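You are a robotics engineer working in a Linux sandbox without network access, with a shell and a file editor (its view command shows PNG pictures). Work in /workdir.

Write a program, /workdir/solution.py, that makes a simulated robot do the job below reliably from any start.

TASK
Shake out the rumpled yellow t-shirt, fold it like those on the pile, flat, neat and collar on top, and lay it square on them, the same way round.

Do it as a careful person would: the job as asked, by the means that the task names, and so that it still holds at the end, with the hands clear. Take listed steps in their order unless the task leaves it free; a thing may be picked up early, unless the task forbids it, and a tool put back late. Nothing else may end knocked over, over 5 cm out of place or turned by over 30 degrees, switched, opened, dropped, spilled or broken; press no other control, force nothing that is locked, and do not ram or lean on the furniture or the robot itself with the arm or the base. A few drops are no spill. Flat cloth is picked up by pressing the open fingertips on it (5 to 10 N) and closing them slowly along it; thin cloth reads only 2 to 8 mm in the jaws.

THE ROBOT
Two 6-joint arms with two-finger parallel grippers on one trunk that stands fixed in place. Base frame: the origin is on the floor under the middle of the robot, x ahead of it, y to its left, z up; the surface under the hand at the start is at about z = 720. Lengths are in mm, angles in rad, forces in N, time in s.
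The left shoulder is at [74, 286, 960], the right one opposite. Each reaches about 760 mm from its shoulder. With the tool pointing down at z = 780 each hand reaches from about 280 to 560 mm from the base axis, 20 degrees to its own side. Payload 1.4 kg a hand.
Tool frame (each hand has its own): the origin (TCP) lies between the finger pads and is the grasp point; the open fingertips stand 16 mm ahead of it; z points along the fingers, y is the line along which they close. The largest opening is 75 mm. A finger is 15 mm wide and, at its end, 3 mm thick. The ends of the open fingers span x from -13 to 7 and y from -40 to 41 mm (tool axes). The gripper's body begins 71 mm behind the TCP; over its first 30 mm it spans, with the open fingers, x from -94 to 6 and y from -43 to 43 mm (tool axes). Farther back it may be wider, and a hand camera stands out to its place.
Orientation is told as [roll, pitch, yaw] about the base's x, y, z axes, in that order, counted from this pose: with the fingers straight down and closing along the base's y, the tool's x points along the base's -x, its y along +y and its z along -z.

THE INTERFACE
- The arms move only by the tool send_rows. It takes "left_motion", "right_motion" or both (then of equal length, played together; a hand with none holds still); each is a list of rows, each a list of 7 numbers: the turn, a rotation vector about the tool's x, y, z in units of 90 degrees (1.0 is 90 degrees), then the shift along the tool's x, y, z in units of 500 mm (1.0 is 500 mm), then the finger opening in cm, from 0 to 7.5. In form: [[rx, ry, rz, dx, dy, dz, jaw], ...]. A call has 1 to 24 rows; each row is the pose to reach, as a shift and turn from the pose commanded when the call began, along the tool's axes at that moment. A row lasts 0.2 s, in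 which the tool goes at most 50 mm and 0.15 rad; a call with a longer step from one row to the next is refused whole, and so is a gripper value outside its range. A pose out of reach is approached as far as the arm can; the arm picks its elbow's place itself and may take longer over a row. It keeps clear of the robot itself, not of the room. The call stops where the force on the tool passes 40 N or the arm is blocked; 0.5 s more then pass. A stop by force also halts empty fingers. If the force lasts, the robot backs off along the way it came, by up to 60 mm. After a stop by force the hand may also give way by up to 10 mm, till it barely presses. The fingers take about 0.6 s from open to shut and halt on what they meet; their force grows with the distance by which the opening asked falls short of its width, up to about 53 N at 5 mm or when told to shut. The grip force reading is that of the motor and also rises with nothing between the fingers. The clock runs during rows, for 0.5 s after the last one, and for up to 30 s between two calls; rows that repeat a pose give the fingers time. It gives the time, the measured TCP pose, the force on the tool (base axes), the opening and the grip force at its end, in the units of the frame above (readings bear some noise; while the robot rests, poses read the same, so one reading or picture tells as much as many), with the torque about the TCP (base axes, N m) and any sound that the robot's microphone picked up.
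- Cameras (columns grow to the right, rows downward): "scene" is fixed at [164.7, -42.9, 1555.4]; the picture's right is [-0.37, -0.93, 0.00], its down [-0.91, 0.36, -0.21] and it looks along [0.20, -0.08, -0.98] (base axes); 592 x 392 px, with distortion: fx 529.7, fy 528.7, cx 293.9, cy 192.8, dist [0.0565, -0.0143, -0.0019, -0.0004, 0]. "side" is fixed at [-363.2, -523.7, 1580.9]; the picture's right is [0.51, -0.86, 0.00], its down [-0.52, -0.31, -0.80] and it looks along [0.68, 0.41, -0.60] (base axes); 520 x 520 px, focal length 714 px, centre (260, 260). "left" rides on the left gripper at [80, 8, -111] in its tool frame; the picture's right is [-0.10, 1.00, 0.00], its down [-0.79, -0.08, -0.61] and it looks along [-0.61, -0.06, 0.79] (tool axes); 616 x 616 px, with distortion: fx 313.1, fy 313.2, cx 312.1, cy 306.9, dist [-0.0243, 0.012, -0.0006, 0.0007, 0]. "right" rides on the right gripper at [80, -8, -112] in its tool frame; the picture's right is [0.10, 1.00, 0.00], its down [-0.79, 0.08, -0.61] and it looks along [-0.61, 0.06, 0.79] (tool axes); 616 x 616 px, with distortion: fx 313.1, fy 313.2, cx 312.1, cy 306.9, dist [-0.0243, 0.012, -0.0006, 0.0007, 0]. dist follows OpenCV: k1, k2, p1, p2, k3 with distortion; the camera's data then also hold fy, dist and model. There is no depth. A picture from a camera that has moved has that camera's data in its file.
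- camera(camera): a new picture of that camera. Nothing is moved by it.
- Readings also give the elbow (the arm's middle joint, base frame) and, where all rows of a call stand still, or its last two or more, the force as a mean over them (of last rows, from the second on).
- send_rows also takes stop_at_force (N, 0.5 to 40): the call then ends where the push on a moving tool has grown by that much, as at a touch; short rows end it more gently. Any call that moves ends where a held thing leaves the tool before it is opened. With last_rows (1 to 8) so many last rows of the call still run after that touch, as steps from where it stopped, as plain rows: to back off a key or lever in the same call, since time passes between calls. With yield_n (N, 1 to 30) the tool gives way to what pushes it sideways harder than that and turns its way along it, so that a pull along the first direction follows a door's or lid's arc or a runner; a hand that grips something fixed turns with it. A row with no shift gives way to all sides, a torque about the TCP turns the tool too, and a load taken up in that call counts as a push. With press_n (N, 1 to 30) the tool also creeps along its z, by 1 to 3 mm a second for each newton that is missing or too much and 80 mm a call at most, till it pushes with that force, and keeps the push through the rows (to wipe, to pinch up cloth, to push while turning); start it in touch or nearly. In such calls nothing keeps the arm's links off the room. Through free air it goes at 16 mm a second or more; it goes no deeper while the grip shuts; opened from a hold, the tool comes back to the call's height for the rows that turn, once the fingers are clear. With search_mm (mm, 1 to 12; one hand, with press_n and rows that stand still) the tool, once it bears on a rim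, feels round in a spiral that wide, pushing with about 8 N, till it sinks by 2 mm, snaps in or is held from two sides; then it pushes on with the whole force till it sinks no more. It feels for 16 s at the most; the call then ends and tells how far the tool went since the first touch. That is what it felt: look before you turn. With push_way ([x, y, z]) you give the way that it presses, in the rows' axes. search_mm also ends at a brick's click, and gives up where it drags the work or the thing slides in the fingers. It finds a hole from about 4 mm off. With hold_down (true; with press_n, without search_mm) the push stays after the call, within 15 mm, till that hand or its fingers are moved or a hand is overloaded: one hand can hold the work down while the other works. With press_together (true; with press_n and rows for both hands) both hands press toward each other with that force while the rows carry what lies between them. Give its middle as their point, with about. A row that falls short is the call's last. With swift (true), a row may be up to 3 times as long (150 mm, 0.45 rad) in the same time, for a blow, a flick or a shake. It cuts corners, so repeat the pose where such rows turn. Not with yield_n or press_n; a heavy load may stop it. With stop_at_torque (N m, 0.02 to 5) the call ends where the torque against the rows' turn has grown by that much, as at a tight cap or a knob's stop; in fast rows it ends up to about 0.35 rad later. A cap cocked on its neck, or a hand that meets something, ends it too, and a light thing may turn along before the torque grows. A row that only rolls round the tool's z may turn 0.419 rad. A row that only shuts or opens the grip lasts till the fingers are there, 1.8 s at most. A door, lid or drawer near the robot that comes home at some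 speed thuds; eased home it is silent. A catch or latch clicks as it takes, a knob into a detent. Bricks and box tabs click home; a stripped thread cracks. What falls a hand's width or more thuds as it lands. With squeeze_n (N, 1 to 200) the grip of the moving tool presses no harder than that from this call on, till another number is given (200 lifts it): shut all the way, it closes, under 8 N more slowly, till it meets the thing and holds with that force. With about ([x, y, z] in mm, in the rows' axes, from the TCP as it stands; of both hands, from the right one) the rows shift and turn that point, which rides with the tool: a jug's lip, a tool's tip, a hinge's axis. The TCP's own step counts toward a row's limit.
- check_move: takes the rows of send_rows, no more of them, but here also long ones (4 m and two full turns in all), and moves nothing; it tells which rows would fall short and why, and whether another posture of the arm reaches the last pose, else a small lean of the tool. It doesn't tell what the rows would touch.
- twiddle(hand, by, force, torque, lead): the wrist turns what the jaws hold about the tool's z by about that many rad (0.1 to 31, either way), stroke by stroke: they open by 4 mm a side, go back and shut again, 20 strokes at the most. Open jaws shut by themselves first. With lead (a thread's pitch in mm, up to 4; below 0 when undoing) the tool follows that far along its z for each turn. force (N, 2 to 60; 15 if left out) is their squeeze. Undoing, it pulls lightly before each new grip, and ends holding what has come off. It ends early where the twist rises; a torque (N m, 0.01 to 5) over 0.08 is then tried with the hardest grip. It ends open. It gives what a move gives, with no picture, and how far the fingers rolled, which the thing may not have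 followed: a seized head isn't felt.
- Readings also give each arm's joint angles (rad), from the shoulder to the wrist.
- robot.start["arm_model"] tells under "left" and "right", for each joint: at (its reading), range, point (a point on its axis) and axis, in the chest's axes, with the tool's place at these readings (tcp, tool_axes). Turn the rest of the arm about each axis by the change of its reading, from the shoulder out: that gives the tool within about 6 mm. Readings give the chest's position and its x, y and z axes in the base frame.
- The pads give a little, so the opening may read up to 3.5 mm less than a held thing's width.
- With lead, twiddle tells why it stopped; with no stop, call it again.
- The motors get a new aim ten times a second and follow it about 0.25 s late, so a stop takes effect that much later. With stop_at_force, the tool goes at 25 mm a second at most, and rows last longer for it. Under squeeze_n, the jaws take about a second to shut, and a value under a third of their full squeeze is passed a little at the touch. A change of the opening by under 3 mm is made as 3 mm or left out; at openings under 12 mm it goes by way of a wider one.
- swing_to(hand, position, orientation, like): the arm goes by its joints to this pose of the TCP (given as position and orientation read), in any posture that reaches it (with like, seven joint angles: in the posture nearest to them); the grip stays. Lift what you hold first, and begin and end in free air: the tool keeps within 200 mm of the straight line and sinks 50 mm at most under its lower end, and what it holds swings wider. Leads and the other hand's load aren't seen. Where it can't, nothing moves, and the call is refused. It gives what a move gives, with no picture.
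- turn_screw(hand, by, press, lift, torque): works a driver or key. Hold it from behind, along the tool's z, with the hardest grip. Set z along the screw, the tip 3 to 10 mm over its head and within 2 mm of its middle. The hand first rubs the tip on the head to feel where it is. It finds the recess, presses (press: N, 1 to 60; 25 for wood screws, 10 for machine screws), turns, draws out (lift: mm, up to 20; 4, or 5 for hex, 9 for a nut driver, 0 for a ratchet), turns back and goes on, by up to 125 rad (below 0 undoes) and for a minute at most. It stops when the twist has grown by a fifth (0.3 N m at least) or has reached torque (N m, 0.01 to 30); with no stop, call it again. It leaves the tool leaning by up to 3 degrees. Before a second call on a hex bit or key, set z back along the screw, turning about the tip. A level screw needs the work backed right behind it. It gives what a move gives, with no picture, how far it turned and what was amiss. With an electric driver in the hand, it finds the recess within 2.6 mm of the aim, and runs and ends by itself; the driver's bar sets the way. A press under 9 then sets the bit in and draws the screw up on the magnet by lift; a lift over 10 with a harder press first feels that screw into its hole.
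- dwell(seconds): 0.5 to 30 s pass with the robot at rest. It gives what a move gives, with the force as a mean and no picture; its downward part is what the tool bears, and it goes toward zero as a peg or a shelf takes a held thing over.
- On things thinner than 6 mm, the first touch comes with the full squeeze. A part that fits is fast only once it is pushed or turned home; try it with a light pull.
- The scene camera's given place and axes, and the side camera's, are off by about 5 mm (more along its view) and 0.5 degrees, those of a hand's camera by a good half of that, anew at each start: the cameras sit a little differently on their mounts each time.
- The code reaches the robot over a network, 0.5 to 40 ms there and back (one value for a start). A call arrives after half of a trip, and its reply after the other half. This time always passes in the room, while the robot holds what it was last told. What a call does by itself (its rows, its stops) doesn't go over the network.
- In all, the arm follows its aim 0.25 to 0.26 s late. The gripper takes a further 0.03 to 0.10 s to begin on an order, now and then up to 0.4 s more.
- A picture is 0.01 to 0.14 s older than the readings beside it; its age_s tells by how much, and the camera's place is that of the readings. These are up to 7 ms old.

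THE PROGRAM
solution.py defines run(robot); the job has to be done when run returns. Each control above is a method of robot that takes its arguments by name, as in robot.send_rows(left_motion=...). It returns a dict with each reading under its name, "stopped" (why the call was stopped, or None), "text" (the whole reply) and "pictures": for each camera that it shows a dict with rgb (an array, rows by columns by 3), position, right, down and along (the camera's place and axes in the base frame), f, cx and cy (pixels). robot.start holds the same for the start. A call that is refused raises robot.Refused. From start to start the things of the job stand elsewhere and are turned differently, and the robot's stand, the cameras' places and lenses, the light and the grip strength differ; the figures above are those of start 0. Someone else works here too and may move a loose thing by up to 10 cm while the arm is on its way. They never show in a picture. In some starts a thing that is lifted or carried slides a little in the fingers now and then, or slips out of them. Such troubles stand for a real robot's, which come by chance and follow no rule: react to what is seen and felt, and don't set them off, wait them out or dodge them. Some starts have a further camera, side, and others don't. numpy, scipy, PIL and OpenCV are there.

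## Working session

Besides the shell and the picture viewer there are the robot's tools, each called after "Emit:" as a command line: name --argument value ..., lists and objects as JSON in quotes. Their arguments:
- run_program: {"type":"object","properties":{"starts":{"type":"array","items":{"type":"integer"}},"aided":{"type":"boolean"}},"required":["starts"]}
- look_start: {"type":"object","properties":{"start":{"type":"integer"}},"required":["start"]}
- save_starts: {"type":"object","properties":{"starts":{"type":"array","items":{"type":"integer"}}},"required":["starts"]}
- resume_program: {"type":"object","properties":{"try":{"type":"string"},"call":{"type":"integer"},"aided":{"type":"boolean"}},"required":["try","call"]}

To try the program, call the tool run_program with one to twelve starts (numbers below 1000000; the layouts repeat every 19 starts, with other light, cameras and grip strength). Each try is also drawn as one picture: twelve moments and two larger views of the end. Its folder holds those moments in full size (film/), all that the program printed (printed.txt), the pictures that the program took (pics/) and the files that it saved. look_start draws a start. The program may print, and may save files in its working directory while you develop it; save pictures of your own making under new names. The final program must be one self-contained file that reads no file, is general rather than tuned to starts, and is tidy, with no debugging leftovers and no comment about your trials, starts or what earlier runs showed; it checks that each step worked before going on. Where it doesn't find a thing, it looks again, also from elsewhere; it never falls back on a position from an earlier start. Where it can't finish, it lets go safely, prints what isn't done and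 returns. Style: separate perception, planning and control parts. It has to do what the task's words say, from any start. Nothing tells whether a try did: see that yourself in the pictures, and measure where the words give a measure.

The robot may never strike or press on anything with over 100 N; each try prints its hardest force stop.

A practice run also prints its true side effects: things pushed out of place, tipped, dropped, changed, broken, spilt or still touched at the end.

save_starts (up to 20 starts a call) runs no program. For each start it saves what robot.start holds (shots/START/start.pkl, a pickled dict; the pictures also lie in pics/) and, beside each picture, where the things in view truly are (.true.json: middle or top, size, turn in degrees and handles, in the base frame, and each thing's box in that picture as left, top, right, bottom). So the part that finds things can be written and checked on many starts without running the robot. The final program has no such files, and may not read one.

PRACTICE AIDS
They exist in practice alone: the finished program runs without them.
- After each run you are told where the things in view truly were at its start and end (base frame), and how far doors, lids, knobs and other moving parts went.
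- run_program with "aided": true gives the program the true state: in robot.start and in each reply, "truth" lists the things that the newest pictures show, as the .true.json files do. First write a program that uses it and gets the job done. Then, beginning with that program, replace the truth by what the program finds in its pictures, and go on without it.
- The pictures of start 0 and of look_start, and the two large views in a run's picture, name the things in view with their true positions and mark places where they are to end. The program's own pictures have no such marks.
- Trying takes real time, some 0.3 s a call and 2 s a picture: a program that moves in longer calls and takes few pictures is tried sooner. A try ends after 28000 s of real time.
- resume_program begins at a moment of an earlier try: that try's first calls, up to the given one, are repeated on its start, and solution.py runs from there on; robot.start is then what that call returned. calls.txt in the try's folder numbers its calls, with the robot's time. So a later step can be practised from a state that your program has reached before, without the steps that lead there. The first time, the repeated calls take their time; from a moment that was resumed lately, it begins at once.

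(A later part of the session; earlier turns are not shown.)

```bash
cd /workdir/src; cat e_job.py; cat z_dev.py
```

```text
# ---------------------------------------------------------- planning: the job

SHAKE = [(45, 0), (-45, -15), (45, 0), (-45, -15), (45, 0), (0, 0)]
HANG_HEIGHT = 430
CROWDED = 290
LAY_WAY = [(0.5, 205), (0.85, 60), (1, 22)]
HALF_LINE = {"left": (209, 142), "right": (216, -142)}
HALF_WAY = [(0, 225), (0.22, 160), (0.57, 80), (0.78, 35), (1, 18)]
NEAR_INSET = 48
PINCH_V = (-95, -92)
TENSION, TAUT_LAG = 16, 19
LIFT = (90, 190)
SKEW = (24, -16)
END = (-73, -50)
RISE = [(-5, 226), (-100, 257)]
DESCENT = [(-25, 193), (38, 169), (122, 160)]
RETURN = [(58, 145), (9, 100), (-32, 55)]
AIM = (2, 8, -2)
CARRY_LEANS = ((-7, 6), (0, -32))
END_LEANS = ((-12, 26), (4, -16))
PATS = [(-85, -48), (-85, 48), (-15, 48), (55, 48), (55, -48), (-15, -48), (-58, -56), (-97, -56)]
PILE_GAP = 165
PUSH_LEAN, PUSH_HEIGHT, PUSH_DRIFT = 4, 9, 18
TOLERANCES = (1.0, 1.2, np.inf)
MOST_STEPS, MOST_TROUBLES = 36, 12


def pinch_pose(hand, spots):
    """The yaw and lean for a hand's pinch, and how awkward they are; the pinches are later turned to lie across the robot."""
    turn = wrapped(bearing(spots["left"] - spots["right"]) - 90) if len(spots) == 2 else 0
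    tip, poses = point(spots[hand], 4), []
    for twist in (0, -30, 30, -60, 60):
        yaw = np.clip(turn / 2, -35, 35) - 30 * SIDE[hand] + twist
        lean, axes = feasible_lean(hand, tip, yaw, (0, 0), level=True), attitude(yaw, np.zeros(2))
        possible = np.hypot(*lean) < 32 and pose_margin(hand, tip, attitude(yaw, lean)) >= 0 and abs(arm_margin(hand, tip, axes)[1]) < 1.9
        poses.append((yaw, lean, np.hypot(*lean) / 300 + abs(twist) / 500 if possible else np.inf))
        if poses[0][2] == 0:
            break
    return min(poses, key=lambda pose: pose[2])


def gap_between(spots):
    return np.linalg.norm(np.ptp(list(spots.values()), axis=0))


def far_first(spots):
    return sorted(spots, key=lambda hand: -spots[hand][0])


def strain(spots):
    """How awkward pinches at these places are; infinite if they cannot be made or leave the arms no room."""
    if len(spots) == 1:
        return pinch_pose(*spots, spots)[2]
    ahead, aside = spots["left"] - spots["right"]
    if aside < -0.25 * abs(ahead) or gap_between(spots) < 170:
        return np.inf
    poses = {hand: pinch_pose(hand, spots) for hand in HANDS}
    wrists = {hand: spots[hand] + 230 * np.sin(np.radians(poses[hand][1])) for hand in HANDS}
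    if gap_between(spots) < CROWDED:
        first = far_first(spots)[0]
        wrists[first] = spots[first] + (0, 145 * SIDE[first])
    if gap_between(wrists) < 225:
        return np.inf
    return 0.1 * abs(ahead) / gap_between(spots) + sum(pose[2] for pose in poses.values())


def edge_grasp(view, cloth, usable):
    """If the shirt lies about open: two pinches on an edge, the way to lay it front up, and how long it will hang."""
    if cloth.sum() < 0.6 * raster(OUTLINE + (200, 0)).sum():
        return None
    shirt, misfit, face = fit_outline(view, cloth)
    if misfit > 0.3:
        return None
    edges = [((400, 128), (400, -128), 1, 0), ((30, 138), (30, -138), -1, 0.05), ((30, 116), (30, -116), -1, 0.2)]
    edges += [((u, side * 138), (395, side * 128), None, 0.4 + u / 500 + 0.8 * heading(shirt.yaw)[1] ** 2)
              for side in (1, -1) for u in (30, 90)]
    grasps = []
    for *ends, wanted_way, cost in edges:
        places = [nearest_on(usable, shirt.place(end)) for end in ends]
        cost += sum(np.linalg.norm(place - shirt.place(end)) for place, end in zip(places, ends)) / 100
        for left, right in (places, places[::-1]):
            way = -face * int(np.sign(Frame(*right, bearing(left - right) - 90).local(shirt.at(MIDDLE_U))[0]))
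            spots = {"left": left, "right": right}
            if wanted_way in (None, way):
                grasps.append((cost + strain(spots), spots, way, 470 if wanted_way else 310))
    cost, *grasp = min(grasps, key=lambda grasp: grasp[0])
    return grasp if cost < 1.5 else None


def corner_grasp(cloth, held_last, one_hand):
    """Pinches at the hem's or other pointed corners, two if there is room, and not just those that were held last."""
    def again(*spots):
        return 2 * all(any(np.linalg.norm(spot - last) < 90 for last in held_last) for spot in spots)

    corners = corners_of(cloth)
    grasps = [(1.5 + again(spot) + strain({hand: spot}) - pointed, {hand: spot}) for spot, pointed in corners for hand in HANDS]
    grasps += [(4, {hand: nearest_on(cloth, np.array([400, 150 * SIDE[hand]]))}) for hand in HANDS]
    for (left, left_pointed), (right, right_pointed) in itertools.permutations(corners, 2):
        spots = {"left": left, "right": right}
        if not one_hand and gap_between(spots) > 215:
            merit = left_pointed + right_pointed + 2 * hem_likeness(cloth, left, right)
            grasps.append((again(left, right) + strain(spots) - merit, spots))
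    return min(grasps, key=lambda grasp: grasp[0])[1]


def next_stretch(pile, goal, way):
    """The pile's frame after the next push, and how far from the middle of its side to push it."""
    ahead, aside = goal.origin - pile.origin
    stretches = np.ceil(abs(aside) / 135)
    aside /= stretches
    ahead = np.clip(ahead / max(stretches - 0.6, 1), -0.7 * abs(aside), 0.7 * abs(aside))
    turn = np.clip(wrapped(goal.yaw - pile.yaw), -0.1 * abs(aside), 0.1 * abs(aside))
    end = Frame(*(pile.origin + (ahead, aside)), pile.yaw + turn)
    du, dv = pile.moved(0, 0, turn / 2).local(end.origin)
    return end, np.clip((way * 80 ** 2 * np.radians(turn) - PILE_WIDTH / 2 * du) / abs(dv), -60, 60)


def pushing_pose(pile, way, offset, gap, height):
    """The right hand's pose beside the pile, for a push to the left (way 1) or right (way -1)."""
    return point(pile.at(offset, -way * (PILE_WIDTH / 2 + gap)), height), pile.yaw - 93 * way, -way * PUSH_LEAN * pile.axes[1]


class Job:
    def __init__(self, robot):
        self.arms = Arms(robot)
        self.home = self.pile = self.packet_place = None
        self.pile_corners = PILE_CORNERS
        self.nearest = 235
        self.held_last, self.missed, self.hand_errors = [], [], {}
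        self.on_pile = self.fetched = False
        self.spreads = self.folds = self.troubles = 0

    # Looking

    def find_pile(self):
        """Looks for the pile with the right hand's camera, from one place after another."""
        near = [] if self.pile is None else [self.pile.origin + [-40, -30]]
        for xy in near + [(330, -420), (330, -280), (420, -520), (450, -330), (330, -120)]:
            self.arms.move({"right": [(point(xy, 165), -20, (0, 0))]})
            view = self.arms.look("right")
            fits = [(*fit_pile(view, patch), flower_place(view, patch, PILE_HEIGHT)) for patch in view.large_patches()]
            piles = [pile for pile, misfit, seen, flower in fits if misfit < 0.1 and seen > 0.4 and abs(pile.yaw) < 35
                     and flower is not None and np.linalg.norm(pile.local(flower)) < 45]
            if piles:
                self.pile = min(piles, key=lambda pile: pile.origin[1])
                return
        raise Failed("the pile was not found")

    def sight_pile(self, way):
        """Measures the pile from close by, with the hand over the side on which it pushes."""
        for _ in range(3):
            self.arms.move({"right": [pushing_pose(self.pile, way, 0, 28, 95)]})
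            view = self.arms.look("right")
            pile, misfit, seen = fit_pile(view, view.patch_near(self.pile.origin), self.pile_corners, self.pile)
            if misfit > 0.35 or seen < 0.12:
                raise Failed("the pile was not seen from close by")
            off, self.pile = np.linalg.norm(pile.origin - self.pile.origin), pile
            if off < 35:
                return

    def refine_pile(self, view):
        """Measures the pile in the scene's view, against which the hands' errors are known, if that shows its flower."""
        top = top_of(view, self.pile, PILE_HEIGHT)
        flower = None if top is None else flower_place(view, top, PILE_HEIGHT)
        if flower is not None:
            self.pile = fit_pile(view, view.cloth, expected=self.pile, flower=flower)[0]

    def overview(self, hand, aside):
        """The picture that a hand takes from high over the table, this far to its own side, and where its tip then was."""
        self.arms.move({hand: [(point((430, aside * SIDE[hand]), 400), -90 * SIDE[hand], (0, 0))]})
        picture, tip = self.arms.picture(hand), self.arms.tip(hand)
        self.arms.park()
        return picture, tip

    def search_shirt(self):
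        """Looks for the shirt with one hand's camera after the other."""
        for hand in HANDS:
            view = TopView(self.overview(hand, 280)[0])
            cloth = cloth_beside(view, self.pile)
            if cloth is not None:
                return view, cloth
        raise Failed("the shirt was not found")

    def see_shirt(self):
        """A view of the table, and the cloth that lies beside the pile in it; a hand's camera adds what the scene's misses."""
        self.arms.park()
        view = self.arms.look()
        self.nearest = max(235, view.table_start() + 40)
        cloth = cloth_beside(view, self.pile)
        if cloth is None:
            return (view, None) if self.on_pile else self.search_shirt()
        cut, middle = view.cut_through(cloth)[:, 1], MAP_XY[cloth][:, 1].mean()
        if len(cut) * CELL > 200:
            hand = "left" if cut.mean() > middle else "right"
            complete(view, cloth, *self.overview(hand, np.clip(middle * SIDE[hand] + 200, 60, 280)), self.pile)
        return view, cloth_beside(view, self.pile)

    def approach(self, cloth, pinches):
        """Looks at each pinch (place, yaw) with its hand's camera to learn the hand's error; the first hand stays there."""
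        arms = self.arms
        for hand in reversed(pinches):
            arms.park()
            arms.hover(hand, *pinches[hand], opening=75, height=95)
            self.hand_errors[hand] = hand_error(cloth, arms.look(hand), arms.tip(hand), self.pile) or NO_ERROR
        if has_moved(cloth, arms.look()):
            raise Failed("the shirt has been moved")
        arms.error.update(self.hand_errors)

    # Spreading

    def stretch(self, x, y, half):
        """Takes the hands apart until the cloth between them is taut; returns half of their distance."""
        for half in np.arange(half, 290, 16):
            self.arms.move({hand: [(point((x, y + SIDE[hand] * half), HANG_HEIGHT), -30 * SIDE[hand], (0, 0))] for hand in HANDS})
            reached = (self.arms.tip("left")[1] - self.arms.tip("right")[1]) / 2
            if reached < half - 11:
                return reached + 2
        return half

    def hang_and_lay(self, spots, way, length=420, taut=True):
        """Lifts what is pinched at the spots, shakes it and lays its length down moving ahead (way 1) or back (way -1)."""
        arms = self.arms
        half = gap_between(spots) / 2
        y = np.clip(self.pile.origin[1] + 400, -50, 90)
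        slant, toe_in, lean_out = 0.7 * (len(spots) == 1 and not self.fetched), 30 * (half > 120), 22 * (0 < half <= 120)

        def carry(stages, step):
            arms.move({hand: [(point((x, y + SIDE[hand] * (half + slant * max(470 - x, -40))), z), -toe_in * SIDE[hand],
                               (0, lean_out * SIDE[hand])) for x, z in stages] for hand in spots}, step=step)

        arms.move({hand: arms.shifted(hand, [0, 0, 130]) for hand in spots})
        carry([(430, HANG_HEIGHT)], 45)
        self.on_pile, self.pile_corners = False, PILE_CORNERS
        if len(spots) == 2 and not taut:
            half = self.stretch(430, y, min(half, 260))
        start = self.nearest if way > 0 else min(self.nearest + 405, 670)
        end = self.nearest + max(177 + way * length / 2, 0)
        carry([(430 + dx, HANG_HEIGHT + dz) for dx, dz in SHAKE] + [(start, HANG_HEIGHT)], 48)
        carry([(start + share * (end - start), height) for share, height in LAY_WAY], 38)
        self.held_last, self.missed = [arms.tip(hand)[:2] for hand in spots], []
        arms.let_go(list(spots), (way, 0))

    def spread(self, view, cloth):
        """Opens a rumpled or wrongly turned shirt by one more step; after many in vain, it begins anew from one corner."""
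        usable = cloth & (MAP_XY[..., 0] > self.nearest - 50)
        for spot in self.missed:
            usable &= np.linalg.norm(MAP_XY - spot, axis=-1) > 35
        if usable.sum() * CELL ** 2 < 3000:
            raise Failed("no part of the shirt is left to take it by")
        grasp = edge_grasp(view, cloth, usable)
        spots, way, length = grasp or (corner_grasp(usable, self.held_last, self.spreads >= 7), -1, 420)
        self.spreads = (self.spreads + 1) * (len(spots) == 2)
        self.missed += spots.values()
        pinches = {hand: (spots[hand], pinch_pose(hand, spots)[0]) for hand in far_first(spots)}
        self.approach(cloth, pinches)
        for hand in pinches:
            self.arms.pinch(hand, *pinches[hand], opening=40, height=10)
            if len(self.arms.holding) < len(spots) and gap_between(spots) < CROWDED:
                self.arms.lean_aside(hand, 30)
        self.hang_and_lay(spots, way, length, taut=grasp is not None)

    def unpack(self):
        """Takes the folded shirt off the pile by its shoulders."""
        arms, packet = self.arms, self.packet_place
        spots = {hand: packet.at(88, 70 * SIDE[hand]) for hand in HANDS}
        arms.error.update(self.hand_errors)
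        arms.pinch("right", spots["right"], 0, opening=30, height=PACKET_HEIGHT + 8, retreat=-15 * packet.axes[0])
        arms.lean_aside("right", PACKET_HEIGHT + 20)
        arms.pinch("left", spots["left"], 0, opening=30, height=PACKET_HEIGHT + 8, retreat=-15 * packet.axes[0])
        self.hang_and_lay(spots, 1, 440)

    # Folding

    def shake_and_halve(self, lie, cloth):
        """Lifts the shirt by its half line, shakes it out and lays it down with the hem half under."""
        arms, line = self.arms, lie.frame.moved(np.mean([u for u, _ in HALF_LINE.values()]))
        where = {hand: (lie.frame.at(*HALF_LINE[hand]), line.yaw - 90 * SIDE[hand]) for hand in HANDS}
        self.approach(cloth, where)
        for hand in HANDS:
            arms.pinch(hand, *where[hand], opening=45, retreat=-5 * SIDE[hand] * line.axes[1])
        half = np.linalg.norm(arms.state("left")[0] - arms.state("right")[0]) / 2 + 3

        def carry(stages, step):
            arms.move({hand: [(point(frame.at(0, SIDE[hand] * half), height), frame.yaw - 90 * SIDE[hand], (0, 0))
                              for frame, height in stages] for hand in HANDS}, step=step)

        out = Frame(640, np.clip((self.home or self.pile).origin[1] + 530, 60, 100), 0)
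        length = 640 - max(272, self.nearest + 10)
        shake = [(out.moved(-110), 310), (out.moved(-130), 275)] * 3
        carry([(line, 120), (Frame(465, line.origin[1], 0), 275)] + shake + [(out, 270)], 45)
        carry([(out.moved(-share * length), height) for share, height in HALF_WAY], 28)
        arms.settle()
        arms.let_go(HANDS, (-1, 0))

    def take_crease(self, view, cloth, lie):
        """Pinches the right fold line, its near end with the left hand; returns the (u, v) that each hand is to hold."""
        arms, shirt = self.arms, lie.frame
        near, far = shirt.at(lie.near_edge + NEAR_INSET, PINCH_V[0]), shirt.at(np.clip(2 * lie.near_edge - 18, 388, 410), PINCH_V[1])
        self.approach(cloth, {"right": (far, shirt.yaw), "left": (near, shirt.yaw)})
        self.refine_pile(view)
        arms.pinch("right", far, shirt.yaw, opening=50, height=8, retreat=-7 * shirt.axes[0])
        arms.lean_aside("right", 22)
        arms.pinch("left", near, shirt.yaw, -6 * shirt.axes[0], opening=52, height=8, retreat=7 * shirt.axes[0], layers=2)
        return np.array([shirt.local(arms.tip(hand)[:2]) - (SIDE[hand] * TENSION / 2, 0) for hand in HANDS])

    def carry_crease(self, stages, step):
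        """Moves the hands through stages of (frame, (u, v) of each hand, height, lean of each hand)."""
        self.arms.move({hand: [(point(frame.place(uv[i]), height), frame.yaw, leans[i]) for frame, uv, height, leans in stages]
                        for i, hand in enumerate(HANDS)}, step=step)

    def fold_sides(self, view, cloth, lie):
        """Lifts the shirt by its right fold line and lays it to and fro on the pile, which turns both sides under."""
        arms, held = self.arms, self.take_crease(view, cloth, lie)
        goal = self.pile.moved(*AIM).moved(-(lie.near_edge + COLLAR_U) / 2)
        self.on_pile, self.packet_place = True, self.pile

        def over_pile(way, skew, leans, ahead=(0, 0)):
            return [(goal, np.c_[held[:, 0] + ahead, np.add(skew, v)], PILE_HEIGHT + height, leans) for v, height in way]

        self.carry_crease([(lie.frame, held + (0, 20), height, CARRY_LEANS) for height in LIFT] + over_pile(RISE, SKEW, CARRY_LEANS), 32)
        arms.settle()
        # The taut crease is a ruler: more lag means that the left hand, far from its own side, stands nearer than it reads.
        excess = np.clip(arms.lag("left")[0] - arms.lag("right")[0] - TAUT_LAG, -8, 22)
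        high, low = excess * np.array([[1.25, 0.35], [0.85, 0.35]])
        self.carry_crease(over_pile(RISE[-1:] + DESCENT[:1], SKEW, CARRY_LEANS, high) + over_pile(DESCENT[1:], SKEW, CARRY_LEANS, low), 22)
        end = np.add(END, (0, -6 * (arms.layers("right") < 2)))
        shift = end - end.mean()
        self.carry_crease(over_pile(RETURN[:1], 0.5 * np.array(SKEW), CARRY_LEANS, low) + over_pile(RETURN[1:2], 0.3 * shift, CARRY_LEANS, low)
                          + over_pile(RETURN[2:], 0.8 * shift, END_LEANS, low) + over_pile([(0, 26)], end, END_LEANS, low), 22)
        arms.settle()
        for hand in ("right", "left"):
            arms.let_go([hand], -goal.axes[1])

    def flatten(self):
        """Pats the folded shirt flat."""
        self.arms.error["right"] = self.hand_errors["right"]
        for uv in PATS:
            self.arms.pat("right", self.pile.at(*uv), self.pile.yaw, PACKET_HEIGHT + 10)

    def check_packet(self):
        """Whether the shirt lies neatly enough on the pile to be left there; each new fold is judged more mildly."""
        self.arms.park()
        packet = Packet(self.arms.look(), self.pile)
        fault = max(packet.faults, key=packet.faults.get)
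        self.pile_corners, self.packet_place = packet.corners, packet.place
        self.spreads, self.folds = 0, self.folds + 1
        if packet.faults[fault] > 1:
            print(f"Fold {self.folds} is not quite neat: {fault}")
        return packet.faults[fault] <= TOLERANCES[self.folds - 1]

    # Sliding the pile

    def push(self, way, end, offset):
        """Pushes the pile by its lower shirt, and keeps the fingertips just over the table by their readings."""
        arms, start = self.arms, self.pile
        arms.move({"right": [pushing_pose(start, way, offset, 28, z) for z in (70, PUSH_HEIGHT + 5)]}, step=40)
        arms.trust_height("right", 0.5)
        arms.move({"right": [pushing_pose(start, way, offset, 4, PUSH_HEIGHT)]}, step=15)
        count = int(np.linalg.norm(end.origin - start.origin) / 50) + 1
        for share in np.arange(1, count + 1) / count:
            arms.trust_height("right", 0.7)
            self.pile = Frame(*(start.origin + share * (end.origin - start.origin)), start.yaw + share * (end.yaw - start.yaw))
            arms.move({"right": [pushing_pose(self.pile, way, offset, 0, PUSH_HEIGHT)]}, step=20)
        arms.move({"right": [pushing_pose(end, way, offset, 28, z) for z in (PUSH_HEIGHT + 5, 70)]}, step=40)

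    def slide_pile(self, goal):
        """Pushes the pile sideways to the goal, and measures it after each stretch."""
        way = int(np.sign(goal.origin[1] - self.pile.origin[1]))
        self.arms.jaw["right"] = 75
        for _ in range(6):
            self.sight_pile(way)
            if way * (goal.origin[1] - self.pile.origin[1]) < 18:
                return
            self.push(way, *next_stretch(self.pile, goal, way))
        raise Failed("the pile does not slide")

    def fetch_pile(self, lie):
        """Notes the pile's place as it will be seen on the way back, and slides it up to the shirt."""
        if self.home is None:
            self.arms.jaw["right"] = 75
            self.sight_pile(-1)
            self.home = self.pile
        self.fetched = True
        self.slide_pile(Frame(np.clip(self.home.origin[0], 375, 400), lie.frame.at(325, -PILE_GAP - PILE_WIDTH / 2)[1], 0))

    def return_pile(self):
        """Slides the pile back to where it stood."""
        self.slide_pile(self.home.moved(-PUSH_DRIFT))
        if np.linalg.norm(self.pile.origin - self.home.origin) > 40:
            raise Failed("the pile is not back in its place")
        self.fetched = False

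    # The whole

    def advance(self):
        """Does the step that the shirt's lie calls for; tells whether the shirt now lies folded on the pile."""
        view, cloth = self.see_shirt()
        lie = None if self.on_pile else read_lie(view, cloth)
        straight = lie is not None and abs(lie.frame.yaw) < 20
        if cloth is None:
            self.unpack()
        elif straight and lie.halved:
            if lie.frame.local(self.pile.origin)[1] > -PILE_GAP - PILE_WIDTH / 2 - 45:
                self.fold_sides(view, cloth, lie)
                self.attempt(self.flatten)
                return self.check_packet()
            self.fetch_pile(lie)
        elif self.fetched and not self.on_pile:
            self.return_pile()
        elif straight:
            self.shake_and_halve(lie, cloth)
        else:
            self.spread(view, cloth)
        return False

    def attempt(self, step):
        """Does a step; where it fails, lets go and clears the hands away."""
        try:
            return step()
        except Failed as trouble:
            print("Trouble:", trouble)
            self.troubles += 1
            self.arms.withdraw()
            return False

    def do(self):
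        self.arms.park()
        self.find_pile()
        if not any(self.attempt(self.advance) for _ in range(MOST_STEPS) if self.troubles < MOST_TROUBLES):
            print("Not done: the shirt is not folded on the pile")
        for _ in range(3):
            if self.fetched:
                self.attempt(self.return_pile)
        if self.fetched:
            print("Not done: the pile is not back in its place")
        self.arms.park()


def run(robot):
    job = Job(robot)
    try:
        job.do()
    except Failed as trouble:
        print("Not done:", trouble)
        job.arms.withdraw()


# ======================= development harness (not part of the final program)
import builtins, time, traceback, functools
_log = open('log.txt', 'w'); _T0 = time.time(); _N = [0]; _STEP = ['start']
def log(*a):
    s = ' '.join(' '.join(str(x) for x in a).replace('. ', ' ').replace('.]', ']').split()).replace('[ ', '[')
    builtins.print(s, file=_log); _log.flush()
def print(*a): builtins.print(*a); log('PRINT', *a)
Frame.__repr__ = lambda s: f'F({s.origin[0]:.0f},{s.origin[1]:.0f},{s.yaw:.1f})'
if 'Lie' in globals(): Lie.__repr__ = lambda s: f'Lie{int(s.halved)} {s.frame} e{s.near_edge:.0f} m{s.misfit:.3f} fl{s.flower.round()}'
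class _Robot:
    def __init__(s, r): s._r = r; s.start = r.start; s.Refused = r.Refused
    def __getattr__(s, k):
        f = getattr(s._r, k)
        def g(**a):
            r = f(**a); _N[0] += 1
            if k == 'camera':
                t = r.get('truth') or []
                sh = [x for x in t if x['name'] == 'yellow t-shirt']; pl = [x for x in t if x['name'].startswith('folded')]
                log('PIC', _N[0], a['camera'], _STEP[-1], *(str([v for q, v in x.items() if q in ('centre', 'top_z', 'own_corners', 'neck', 'yaw')]).replace('.0', '').replace(', ', ',') for x in sh + pl))
            elif k == 'check_move':
                if 'short' in r['text']: log('  chk', r['text'][:140])
            else:
                ex = [l for l in r['text'].split('\n') if not l.startswith(('left_', 'right_', 'chest', 'time', 'left joints', 'right joints', 'stops so far'))]
                if ex: log('  !', _N[0], *([np.round(r[h+'_wrist_force']) for h in HANDS] if r.get('stopped') else []), ' '.join(ex).replace('hand out of reach, approached as far as the arm can', '')[:200])
            return r
        return g
def _say(s, tag, hs=HANDS):
    l = s.reply; o = f"  [{_N[0]}] t={l['time']:.0f} {tag}"
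    for h in hs:
        c, y, ln = s.state(h)
        o += f" |{h[0]} {s.tip(h).round()} y{y:.0f} l{ln.round()} d{(s.tip(h)-c).round()} F{np.round(l[h+'_wrist_force'])} w{l[h+'_grip_width']} {l[h+'_finger_force']:.0f}"
    log(o)
def _after(cls, name, fn):
    f = getattr(cls, name)
    def g(s, *a, **k):
        r = f(s, *a, **k); fn(s, r, *a, **k); return r
    setattr(cls, name, g)
_after(Arms, 'press', lambda s, r, h, *a: _say(s, 'press', [h]))
_after(Arms, 'rise', lambda s, r, h, *a: _say(s, 'rose', [h]))
_after(Arms, 'move', lambda s, r, ways, **k: _say(s, 'mv') if len(ways) == 2 and s.holding else None)
def _step(name):
    f = getattr(Job, name)
    def g(s, *a, **k):
        _STEP.append(name); log('>', _N[0], name, *[x for x in a if not isinstance(x, (np.ndarray, TopView, dict, list))], 'real', round(time.time() - _T0))
        try: return f(s, *a, **k)
        except Failed as e: log('FAILED', name, e); raise
        finally: _STEP.pop()
    setattr(Job, name, g)
for _n in list(vars(Job)):
    if _n in ('find_pile', 'see_shirt', 'spread', 'unpack', 'hang_and_lay', 'shake_and_halve', 'fold_sides', 'flatten', 'check_packet', 'slide_pile', 'fetch_pile', 'return_pile', 'overview'): _step(_n)
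def _logged(name, fmt):
    f = globals()[name]
    def g(*a, **k):
        r = f(*a, **k); log('  =', name, fmt(r)); return r
    globals()[name] = g
_logged('fit_pile', lambda r: f'{r[0]} m{r[1]:.3f} s{r[2]:.2f}'); _logged('read_lie', str); _logged('has_moved', str)
_P = Packet.__init__
def _pi(s, *a): _P(s, *a); log('  = packet', {k[3:9]: round(float(v), 2) for k, v in s.faults.items()})
Packet.__init__ = _pi
_logged('camera_error', lambda r: None if r is None else r.round(1)); _logged('hand_error', lambda r: r and (r[0][:2].round(), round(r[1], 1), r[2].round(1)))
_fl = Job.flatten
def _flatten(s):
    _STEP.append('unpatted'); _peek(s); _STEP.pop(); _fl(s); s.arms.park(); _STEP.append('check_packet')
    if 'side' in s.arms.robot.start['pictures']: s.arms.robot.camera(camera='side')
    _STEP.pop()
Job.flatten = _flatten
_after(Arms, 'move', lambda s, r, ways, **k: log('  z', round(s.tip('right')[2] - 720), round(s.reply['right_wrist_force'][1])) if _STEP[-1] == 'slide_pile' and k.get('step') in (15, 20) else None)
_logged('fit_outline', lambda r: f'{r[0]} m{r[1]:.2f} face{r[2]}'); _logged('edge_grasp', lambda r: r and ({h: p.round() for h, p in r[0].items()}, r[1:])); _logged('corner_grasp', lambda r: {h: p.round() for h, p in r.items()})
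_after(Job, 'refine_pile', lambda s, r, v: log('  = refined_pile', s.pile))
def _peek(s):
    s.arms.robot.camera(camera='scene')
    if 'side' in s.arms.robot.start['pictures']: s.arms.robot.camera(camera='side')
_NP = [0]
def _patted(s, r, *a):
    _NP[0] += 1
    if False: _STEP.append('patted'); s.robot.camera(camera='scene'); _STEP.pop()
_after(Arms, 'pat', _patted)
_adv = Job.advance
def _advance(s):
    if time.time() - _T0 > LIMIT: log('TIME UP'); return True
    return _adv(s)
Job.advance = _advance
LIMIT = 3700
_run = run
def run(robot):
    if 'setup' in globals(): setup(robot)
    try: _run(_Robot(robot))
    except Exception: log(traceback.format_exc()); raise
    r = _Robot(robot); _STEP.append('end')
    for c in robot.start['pictures']:
        if c in ('scene', 'side'): r.camera(camera=c)
```

```bash
cd /workdir/dev; cat rg.py; cat ../src/ed.py; cd ../runs; for d in 040_* 041_*; do echo "== $d"; grep -E "read_lie|packet|PRINT|^> .*(spread|unpack|halve|fold_sides)|TIME" $d/log.txt | cut -c1-110 | sed -e 's/ real.*//' | tr '\n' ';' | cut -c1-900; echo; done
```

```text
import re,numpy as np,itertools
X=[];Y=[];Z=[]
for l in open('/tmp/fs.txt'):
    n=l.split()[0]
    if n in('040:16','040:50001'): continue
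    a=[float(x) for x in re.findall(r'[-+]?\d+\.?\d*',l[len(n):])]
    aim=7 if n<'040' else 8
    Y.append(a[0]-aim+8); Z.append((a[4]+a[5])/2-aim+8); X.append(a[6:])
X=np.array(X);Y=np.array(Y);N='py pyaw sy syaw flv eLx eLy eLyaw eLlean eRx eRy eRyaw eRlean wL wR lagLx lagLy lagRx lagRy'.split()
for Y,t in((Y,'c'),(np.array(Z),'L')):
  print(t,len(Y),Y.mean().round(1),Y.std().round(1))
  for k in (1,2,3):
    res=[]
    for c in itertools.combinations(range(len(N)),k):
        A=np.c_[np.ones(len(Y)),X[:,c]-X[:,c].mean(0)]; H=A@np.linalg.pinv(A); e=(Y-H@Y)/(1-np.diag(H)); b=np.linalg.lstsq(A,Y,rcond=None)[0]
        res.append((np.sqrt((e**2).mean()).round(1),[(N[i],round(x,2),round(X[:,i].mean(),1)) for i,x in zip(c,b[1:])]))
    for r in sorted(res)[:3]: print('  ',str(r).replace('np.float64',''))
print()
rows=[[float(x) for x in re.findall(r'[-+]?\d+\.?\d*',l[len(l.split()[0]):])] for l in open('/tmp/fs.txt') if l.split()[0] not in('040:16','040:50001')]
A=np.array(rows); x=A[:,6+N.index('eLlean')]; sy=A[:,8]-91
for i,t in enumerate('c flower Rnear Rfar Lnear Lfar'.split()):
    ok=(A[:,i]>75) if i>=2 else np.ones(len(A),bool); M=np.c_[np.ones(ok.sum()),x[ok],sy[ok]]; b=np.linalg.lstsq(M,A[ok,i],rcond=None)[0]; print(t,b.round(2),'sd',A[ok,i].std().round(1),'->',(A[ok,i]-M@b).std().round(1))
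print({n:round(np.corrcoef(x,A[:,6+i])[0,1],2) for i,n in enumerate(N)}.__repr__().replace('np.float64',''))
def sub(f,*pairs):
    s=open(f).read()
    for a,b in pairs:
        assert s.count(a)==1,(f,a,s.count(a))
        s=s.replace(a,b)
    open(f,'w').write(s)
def cut(f,a,b,new=''):
    s=open(f).read();i=s.index(a);j=s.index(b,i);open(f,'w').write(s[:i]+new+s[j:])
== 040_start11
= read_lie Lie0 F(313,-88,-0.1) e3 m0.000 fl[307 1];> 9 shake_and_halve Lie0 F(313,-88,-0.1) e3 m0.000 fl[307 1];= read_lie Lie1 F(80,32,2.3) e210 m0.023 fl[311 1];= read_lie Lie1 F(79,45,1.2) e212 m0.010 fl[312 -5];> 63 fold_sides Lie1 F(79,45,1.2) e212 m0.010 fl[312 -5];PIC 139 side check_packet [[449,-217,773],798,[[529,-227,767],[499,-268,767],[454,-197,771],[522,-231,763]],[5;> 139 check_packet;PIC 140 scene check_packet [[449,-217,773],798,[[529,-227,767],[499,-268,767],[454,-197,771],[522,-231,763]],[;= packet {'overha': 0.48, 'lies o': 0.93, 'bulges': 0.28};

== 040_start16
= read_lie Lie0 F(311,44,5.5) e-1 m0.000 fl[307 -2];> 9 shake_and_halve Lie0 F(311,44,5.5) e-1 m0.000 fl[307 -2];= read_lie Lie1 F(74,111,-0.8) e210 m0.003 fl[304 -3];= read_lie Lie1 F(74,112,-0.6) e209 m0.003 fl[304 -5];> 60 fold_sides Lie1 F(74,112,-0.6) e209 m0.003 fl[304 -5];PIC 138 side check_packet [[398,-125,772],796,[[478,-144,764],[491,-201,763],[426,-113,775],[450,-109,763]],[5;> 138 check_packet;PIC 139 scene check_packet [[398,-125,772],796,[[478,-144,764],[491,-201,763],[426,-113,775],[450,-109,763]],[;= packet {'overha': 0.7};

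== 040_start474
= read_lie None;> 5 spread;= read_lie None;> 21 spread;= read_lie None;> 51 spread;= read_lie None;> 85 spread;= read_lie None;> 116 spread;PRINT Trouble: the left hand did not get to its place;= read_lie None;> 144 spread;= read_lie None;> 179 spread;= read_lie None;> 213 spread;= read_lie Lie0 F(263,12,-2.6) e21 m0.071 fl[318 -5];> 242 shake_and_halve Lie0 F(263,12,-2.6) e21 m0.071 fl[318 -5];= read_lie None;> 271 spread;= read_lie None;> 299 spread;= read_lie None;> 334 spread;TIME UP;

== 040_start496
= read_lie Lie0 F(204,-7,-1.7) e-6 m0.000 fl[306 0];> 5 shake_and_halve Lie0 F(204,-7,-1.7) e-6 m0.000 fl[306 0];= read_lie Lie1 F(42,70,1.8) e211 m0.003 fl[305 -0];= read_lie Lie1 F(41,76,1.8) e212 m0.005 fl[305 -6];> 62 fold_sides Lie1 F(41,76,1.8) e212 m0.005 fl[305 -6];PIC 138 side check_packet [[371,-180,773],794,[[468,-164,763],[453,-237,774],[403,-145,771],[433,-183,763]],[4;> 138 check_packet;PIC 139 scene check_packet [[371,-180,773],794,[[468,-164,763],[453,-237,774],[403,-145,771],[433,-183,763]],[;= packet {'overha': 0.48, 'lies o': 0.36, 'bulges': 0.34};

== 040_start498
= read_lie Lie0 F(227,-33,2.8) e-17 m0.000 fl[304 -0];> 5 shake_and_halve Lie0 F(227,-33,2.8) e-17 m0.000 fl[304 -0];= read_lie Lie1 F(39,95,0.0) e210 m0.004 fl[308 -1];= read_lie Lie1 F(39,100,-0.1) e210 m0.007 fl[308 -6];> 61 fold_sides Lie1 F(39,100,-0.1) e210 m0.007 fl[308 -6];PIC 138 side check_packet [[415,-171,773],791,[[506,-177,767],[492,-184,773],[419,-133,771],[501,-192,763]],[5;> 138 check_packet;PIC 139 scene check_packet [[415,-171,773],791,[[506,-177,767],[492,-184,773],[419,-133,771],[501,-192,763]],[;= packet {'overha': 0.15, 'lies o': 0.16, 'bulges': 0.12};

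== 040_start499
= read_lie Lie0 F(203,-19,-3.5) e-4 m0.000 fl[304 -1];> 5 shake_and_halve Lie0 F(203,-19,-3.5) e-4 m0.000 fl[304 -1];= read_lie Lie1 F(38,88,0.7) e212 m0.009 fl[309 -3];= read_lie Lie1 F(38,91,0.6) e212 m0.009 fl[309 -5];> 61 fold_sides Lie1 F(38,91,0.6) e212 m0.009 fl[309 -5];PIC 137 side check_packet [[359,-165,772],789,[[446,-160,763],[445,-188,763],[368,-128,771],[429,-168,763]],[4;> 137 check_packet;PIC 138 scene check_packet [[359,-165,772],789,[[446,-160,763],[445,-188,763],[368,-128,771],[429,-168,763]],[;= packet {'overha': 0.05, 'lies o': 0.23, 'bulges': 0.16};

== 040_start50001
= read_lie Lie0 F(150,-45,-1.0) e-4 m0.000 fl[307 -0];> 9 shake_and_halve Lie0 F(150,-45,-1.0) e-4 m0.000 fl[307 -0];= read_lie Lie1 F(45,105,-0.7) e205 m0.001 fl[306 -1];= read_lie Lie1 F(45,106,-0.0) e206 m0.002 fl[306 -5];> 66 fold_sides Lie1 F(45,106,-0.0) e206 m0.002 fl[306 -5];PIC 143 side check_packet [[342,-128,772],799,[[431,-137,770],[402,-173,770],[358,-105,775],[422,-114,762]],[4;> 143 check_packet;PIC 144 scene check_packet [[342,-128,772],799,[[431,-137,770],[402,-173,770],[358,-105,775],[422,-114,762]],[;= packet {'overha': 0.38, 'lies o': 0.91, 'bulges': -0.11};

== 040_start503
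= read_lie Lie0 F(204,-46,0.2) e-3 m0.000 fl[306 -1];> 5 shake_and_halve Lie0 F(204,-46,0.2) e-3 m0.000 fl[306 -1];= read_lie Lie1 F(37,98,0.2) e217 m0.001 fl[309 -4];= read_lie Lie1 F(36,101,0.1) e218 m0.004 fl[310 -6];> 61 fold_sides Lie1 F(36,101,0.1) e218 m0.004 fl[310 -6];PIC 135 side check_packet [[373,-163,772],791,[[465,-166,763],[437,-203,768],[373,-133,770],[434,-168,763]],[4;> 135 check_packet;PIC 136 scene check_packet [[373,-163,772],791,[[465,-166,763],[437,-203,768],[373,-133,770],[434,-168,763]],[;= packet {'overha': 0.31, 'lies o': 0.38, 'bulges': -0.07};

== 040_start504
= read_lie Lie0 F(161,15,3.5) e-1 m0.000 fl[307 -1];> 5 shake_and_halve Lie0 F(161,15,3.5) e-1 m0.000 fl[307 -1];= read_lie Lie1 F(40,97,0.0) e214 m0.007 fl[308 -2];= read_lie Lie1 F(40,102,-0.0) e214 m0.009 fl[308 -7];> 55 fold_sides Lie1 F(40,102,-0.0) e214 m0.009 fl[308 -7];PIC 130 side check_packet [[387,-153,775],798,[[469,-175,767],[462,-204,774],[418,-101,770],[463,-198,763]],[4;> 130 check_packet;PIC 131 scene check_packet [[387,-153,775],798,[[469,-175,767],[462,-204,774],[418,-101,770],[463,-198,763]],[;= packet {'overha': 0.44, 'lies o': 0.61, 'bulges': 0.09};

== 040_start509
= read_lie Lie0 F(170,62,2.1) e-1 m0.000 fl[304 -1];> 5 shake_and_halve Lie0 F(170,62,2.1) e-1 m0.000 fl[304 -1];= read_lie Lie1 F(49,96,0.7) e210 m0.011 fl[305 -3];= read_lie Lie1 F(47,105,-0.6) e211 m0.012 fl[307 -5];> 53 fold_sides Lie1 F(47,105,-0.6) e211 m0.012 fl[307 -5];PIC 127 side check_packet [[359,-151,773],792,[[452,-156,773],[422,-201,768],[361,-124,775],[447,-126,763]],[4;> 127 check_packet;PIC 128 scene check_packet [[359,-151,773],792,[[452,-156,773],[422,-201,768],[361,-124,775],[447,-126,763]],[;= packet {'overha': 0.56, 'lies o': 0.73, 'bulges': 0.06};> 129 unpack;PRINT Trouble: the right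 hand did not get to its place;> 153 unpack;PRINT Trouble: the right hand did not get to its place;> 177 unpack;PRINT Trouble: the right hand did not get to its place;> 201 unpack;PRINT Trouble: the right hand did not get to its place;> 233 unpack;PRINT Trouble: the right hand did not 

== 040_start511
= read_lie Lie0 F(227,102,2.7) e-3 m0.000 fl[306 0];> 5 shake_and_halve Lie0 F(227,102,2.7) e-3 m0.000 fl[306 0];= read_lie Lie1 F(35,101,-0.2) e215 m0.005 fl[309 -1];= read_lie Lie1 F(36,105,-0.2) e214 m0.007 fl[308 -4];> 46 fold_sides Lie1 F(36,105,-0.2) e214 m0.007 fl[308 -4];PIC 122 side check_packet [[364,-163,772],794,[[454,-164,763],[446,-191,763],[365,-127,771],[438,-166,763]],[4;> 122 check_packet;PIC 123 scene check_packet [[364,-163,772],794,[[454,-164,763],[446,-191,763],[365,-127,771],[438,-166,763]],[;= packet {'overha': 0.26, 'lies o': 0.29, 'bulges': 0.22};> 124 unpack;= read_lie None;= read_lie None;> 157 spread;= read_lie None;> 185 spread;= read_lie None;> 214 spread;= read_lie None;> 243 spread;= read_lie None;> 272 spread;= read_lie None;> 299 spread;TIME UP;

== 040_start512
= read_lie None;> 5 spread;= read_lie None;> 21 spread;PRINT Trouble: the left hand could not pinch the cloth;= read_lie None;> 70 spread;= read_lie None;> 99 spread;= read_lie None;> 129 spread;= read_lie Lie0 F(156,10,1.8) e61 m0.029 fl[319 -2];> 159 shake_and_halve Lie0 F(156,10,1.8) e61 m0.029 fl[319 -2];= read_lie Lie1 F(44,102,-0.9) e200 m0.032 fl[317 1];= read_lie Lie1 F(43,104,-0.4) e200 m0.036 fl[318 -3];> 209 fold_sides Lie1 F(43,104,-0.4) e200 m0.036 fl[318 -3];PIC 284 side check_packet [[346,-155,772],804,[[383,-170,769],[414,-174,770],[386,-119,776],[402,-115,763]],[4;> 284 check_packet;PIC 285 scene check_packet [[346,-155,772],804,[[383,-170,769],[414,-174,770],[386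,-119,776],[402,-115,763]],[;= packet {'overha': 0.49, 'lies o': 0.59, 'bulges': 0.11};

== 041_start16
= read_lie Lie0 F(312,46,5.2) e-2 m0.001 fl[306 -1];> 9 shake_and_halve Lie0 F(312,46,5.2) e-2 m0.001 fl[306 -1];= read_lie Lie1 F(70,116,-2.0) e211 m0.008 fl[306 -3];= read_lie Lie1 F(70,121,-2.2) e208 m0.010 fl[306 -7];> 60 fold_sides Lie1 F(70,121,-2.2) e208 m0.010 fl[306 -7];PIC 136 side check_packet [[418,-146,772],790,[[498,-149,763],[476,-203,767],[442,-117,774],[463,-147,763]],[5;> 136 check_packet;PIC 137 scene check_packet [[418,-146,772],790,[[498,-149,763],[476,-203,767],[442,-117,774],[463,-147,763]],[;= packet {'overha': 0.26};

== 041_start50001
= read_lie Lie0 F(151,-46,-0.7) e-5 m0.001 fl[306 -2];> 9 shake_and_halve Lie0 F(151,-46,-0.7) e-5 m0.001 fl[306 -2];= read_lie Lie1 F(39,104,-0.7) e205 m0.007 fl[307 -2];= read_lie Lie1 F(38,104,0.1) e207 m0.010 fl[307 -7];> 65 fold_sides Lie1 F(38,104,0.1) e207 m0.010 fl[307 -7];PIC 137 side check_packet [[347,-161,773],796,[[436,-165,771],[396,-204,774],[349,-118,770],[432,-169,763]],[4;> 137 check_packet;PIC 138 scene check_packet [[347,-161,773],796,[[436,-165,771],[396,-204,774],[349,-118,770],[432,-169,763]],[;= packet {'overha': 0.43, 'lies o': 0.31, 'bulges': 0.01};

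== 041_start509
= read_lie Lie0 F(170,62,2.1) e-2 m0.000 fl[304 -1];> 5 shake_and_halve Lie0 F(170,62,2.1) e-2 m0.000 fl[304 -1];= read_lie Lie1 F(43,92,1.6) e213 m0.009 fl[306 -1];= read_lie Lie1 F(43,102,0.6) e211 m0.017 fl[306 -6];> 53 fold_sides Lie1 F(43,102,0.6) e211 m0.017 fl[306 -6];PIC 125 side check_packet [[358,-145,773],790,[[441,-154,769],[455,-201,772],[371,-94,771],[426,-123,763]],[46;> 125 check_packet;PIC 126 scene check_packet [[358,-145,773],790,[[441,-154,769],[455,-201,772],[371,-94,771],[426,-123,763]],[4;= packet {'overha': 0.51, 'lies o': 0.55, 'bulges': 0.05};> 127 unpack;= read_lie None;= read_lie None;> 168 spread;= read_lie None;> 201 spread;= read_lie None;> 227 spread;= read_lie None;> 253 spread;TIME UP;

== 041_start513
= read_lie Lie0 F(190,-61,-2.0) e-4 m0.000 fl[305 -1];> 5 shake_and_halve Lie0 F(190,-61,-2.0) e-4 m0.000 fl[305 -1];= read_lie Lie1 F(42,51,1.9) e211 m0.010 fl[305 -2];= read_lie Lie1 F(42,48,3.1) e212 m0.008 fl[305 -4];> 62 fold_sides Lie1 F(42,48,3.1) e212 m0.008 fl[305 -4];PIC 137 side check_packet [[368,-200,773],792,[[447,-227,768],[453,-229,768],[356,-176,770],[447,-204,763]],[4;> 137 check_packet;PIC 138 scene check_packet [[368,-200,773],792,[[447,-227,768],[453,-229,768],[356,-176,770],[447,-204,763]],[;= packet {'overha': 0.21, 'lies o': 0.33, 'bulges': -0.03};

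== 041_start516
= read_lie Lie0 F(195,15,0.9) e-2 m0.000 fl[305 1];> 5 shake_and_halve Lie0 F(195,15,0.9) e-2 m0.000 fl[305 1];= read_lie Lie1 F(45,98,0.4) e211 m0.006 fl[305 -1];= read_lie Lie1 F(44,102,0.7) e211 m0.006 fl[305 -5];> 55 fold_sides Lie1 F(44,102,0.7) e211 m0.006 fl[305 -5];PIC 137 side check_packet [[356,-171,771],789,[[425,-183,763],[440,-221,768],[362,-161,776],[410,-143,763]],[4;> 137 check_packet;PIC 138 scene check_packet [[356,-171,771],789,[[425,-183,763],[440,-221,768],[362,-161,776],[410,-143,763]],[;= packet {'overha': 0.83, 'lies o': 0.39, 'bulges': 0.14};> 139 unpack;= read_lie None;= read_lie None;> 182 spread;= read_lie Lie0 F(194,8,0.2) e19 m0.039 fl[310 1];> 212 shake_and_halve Lie0 F(194,8,0.2) e19 m0.039 fl[310 1];= read_lie Lie1 F(51,100,0.2) e195 m0.012 fl[310 0];= read_lie Lie1 F(51,103,0.5) e195 m0.009 fl[310 -4];> 259 fold_sides Lie1 F(51,103,0.5) e195 m0.009 fl[31

== 041_start519
= read_lie Lie0 F(157,20,0.7) e2 m0.000 fl[307 -2];> 5 shake_and_halve Lie0 F(157,20,0.7) e2 m0.000 fl[307 -2];= read_lie Lie1 F(46,112,-1.9) e210 m0.006 fl[306 -1];= read_lie Lie1 F(46,116,-2.1) e210 m0.008 fl[306 -5];> 55 fold_sides Lie1 F(46,116,-2.1) e210 m0.008 fl[306 -5];PIC 127 side check_packet [[378,-182,772],792,[[450,-205,771],[414,-223,773],[397,-191,776],[442,-184,763]],[5;> 127 check_packet;PIC 128 scene check_packet [[378,-182,772],792,[[450,-205,771],[414,-223,773],[397,-191,776],[442,-184,763]],[;= packet {'overha': 0.92, 'lies o': 0.23, 'bulges': 0.13};

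== 041_start520
= read_lie Lie0 F(183,-21,0.9) e-5 m0.000 fl[303 -2];> 5 shake_and_halve Lie0 F(183,-21,0.9) e-5 m0.000 fl[303 -2];= read_lie Lie1 F(41,102,0.1) e211 m0.007 fl[305 -2];= read_lie Lie1 F(41,107,-0.1) e210 m0.010 fl[305 -6];> 55 fold_sides Lie1 F(41,107,-0.1) e210 m0.010 fl[305 -6];PIC 128 side check_packet [[373,-165,773],804,[[453,-167,763],[461,-182,763],[383,-129,771],[416,-176,762]],[4;> 128 check_packet;PIC 129 scene check_packet [[373,-165,773],804,[[453,-167,763],[461,-182,763],[383,-129,771],[416,-176,762]],[;= packet {'overha': 0.26, 'lies o': 0.27, 'bulges': -0.01};

== 041_start526
= read_lie Lie0 F(182,67,0.8) e-5 m0.000 fl[305 0];> 5 shake_and_halve Lie0 F(182,67,0.8) e-5 m0.000 fl[305 0];= read_lie Lie1 F(42,99,-0.1) e214 m0.003 fl[307 -2];= read_lie Lie1 F(41,105,-0.6) e214 m0.004 fl[308 -5];> 53 fold_sides Lie1 F(41,105,-0.6) e214 m0.004 fl[308 -5];PIC 126 side check_packet [[372,-161,772],794,[[471,-159,763],[435,-199,767],[375,-120,771],[437,-178,763]],[4;> 126 check_packet;PIC 127 scene check_packet [[372,-161,772],794,[[471,-159,763],[435,-199,767],[375,-120,771],[437,-178,763]],[;= packet {'overha': 0.25, 'lies o': 0.02, 'bulges': 0.07};> 128 unpack;= read_lie None;= read_lie None;> 170 spread;= read_lie Lie1 F(-16,85,-0.5) e236 m0.076 fl[299 -6];= read_lie Lie1 F(-16,89,-0.9) e236 m0.073 fl[298 -8];> 221 fold_sides Lie1 F(-16,89,-0.9) e236 m0.073 fl[298 -8];PIC 308 side check_packet [[360,-194,771],804,[[427,-213,765],[457,-261,764],[371,-227,763],[395,-

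== 041_start531
= read_lie None;> 5 spread;= read_lie None;> 21 spread;= read_lie None;> 50 spread;= read_lie None;> 79 spread;= read_lie Lie0 F(155,5,1.4) e59 m0.037 fl[318 4];> 110 shake_and_halve Lie0 F(155,5,1.4) e59 m0.037 fl[318 4];= read_lie Lie1 F(45,94,1.5) e203 m0.018 fl[313 -1];= read_lie Lie1 F(44,96,2.0) e204 m0.018 fl[315 -5];> 160 fold_sides Lie1 F(44,96,2.0) e204 m0.018 fl[315 -5];PRINT Trouble: the right hand did not get to its place;> 195 unpack;= read_lie None;= read_lie None;> 237 spread;= read_lie None;> 269 spread;TIME UP;

== 041_start550
= read_lie None;> 5 spread;= read_lie None;> 21 spread;= read_lie None;> 50 spread;= read_lie None;> 80 spread;= read_lie None;> 110 spread;= read_lie None;> 140 spread;= read_lie None;> 168 spread;= read_lie None;> 201 spread;= read_lie None;> 228 spread;= read_lie Lie0 F(196,28,0.6) e21 m0.061 fl[303 -1];> 254 shake_and_halve Lie0 F(196,28,0.6) e21 m0.061 fl[303 -1];TIME UP;

== 041_start569
= read_lie None;> 5 spread;= read_lie None;> 21 spread;= read_lie None;> 51 spread;= read_lie Lie0 F(154,-6,3.8) e62 m0.032 fl[319 -1];> 81 shake_and_halve Lie0 F(154,-6,3.8) e62 m0.032 fl[319 -1];= read_lie Lie1 F(49,93,0.8) e197 m0.033 fl[316 -3];= read_lie Lie1 F(48,110,-1.3) e199 m0.031 fl[317 -8];> 131 fold_sides Lie1 F(48,110,-1.3) e199 m0.031 fl[317 -8];PIC 205 side check_packet [[336,-156,773],803,[[377,-174,768],[327,-166,778],[380,-132,778],[417,-129,764]],[4;> 205 check_packet;PIC 206 scene check_packet [[336,-156,773],803,[[377,-174,768],[327,-166,778],[380,-132,778],[417,-129,764]],[;= packet {'overha': 0.98, 'lies o': 0.27, 'bulges': -0.01};

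== 041_start588
= read_lie None;> 5 spread;= read_lie None;> 21 spread;= read_lie Lie1 F(6,31,-4.3) e214 m0.076 fl[307 18];= read_lie None;PRINT Trouble: the pile does not slide;= read_lie None;PRINT Trouble: the pile does not slide;= read_lie None;PRINT Trouble: the pile does not slide;= read_lie None;PRINT Trouble: the pile does not slide;= read_lie None;PRINT Trouble: the pile does not slide;= read_lie None;PRINT Trouble: the pile does not slide;= read_lie None;PRINT Trouble: the pile does not slide;TIME UP;
```

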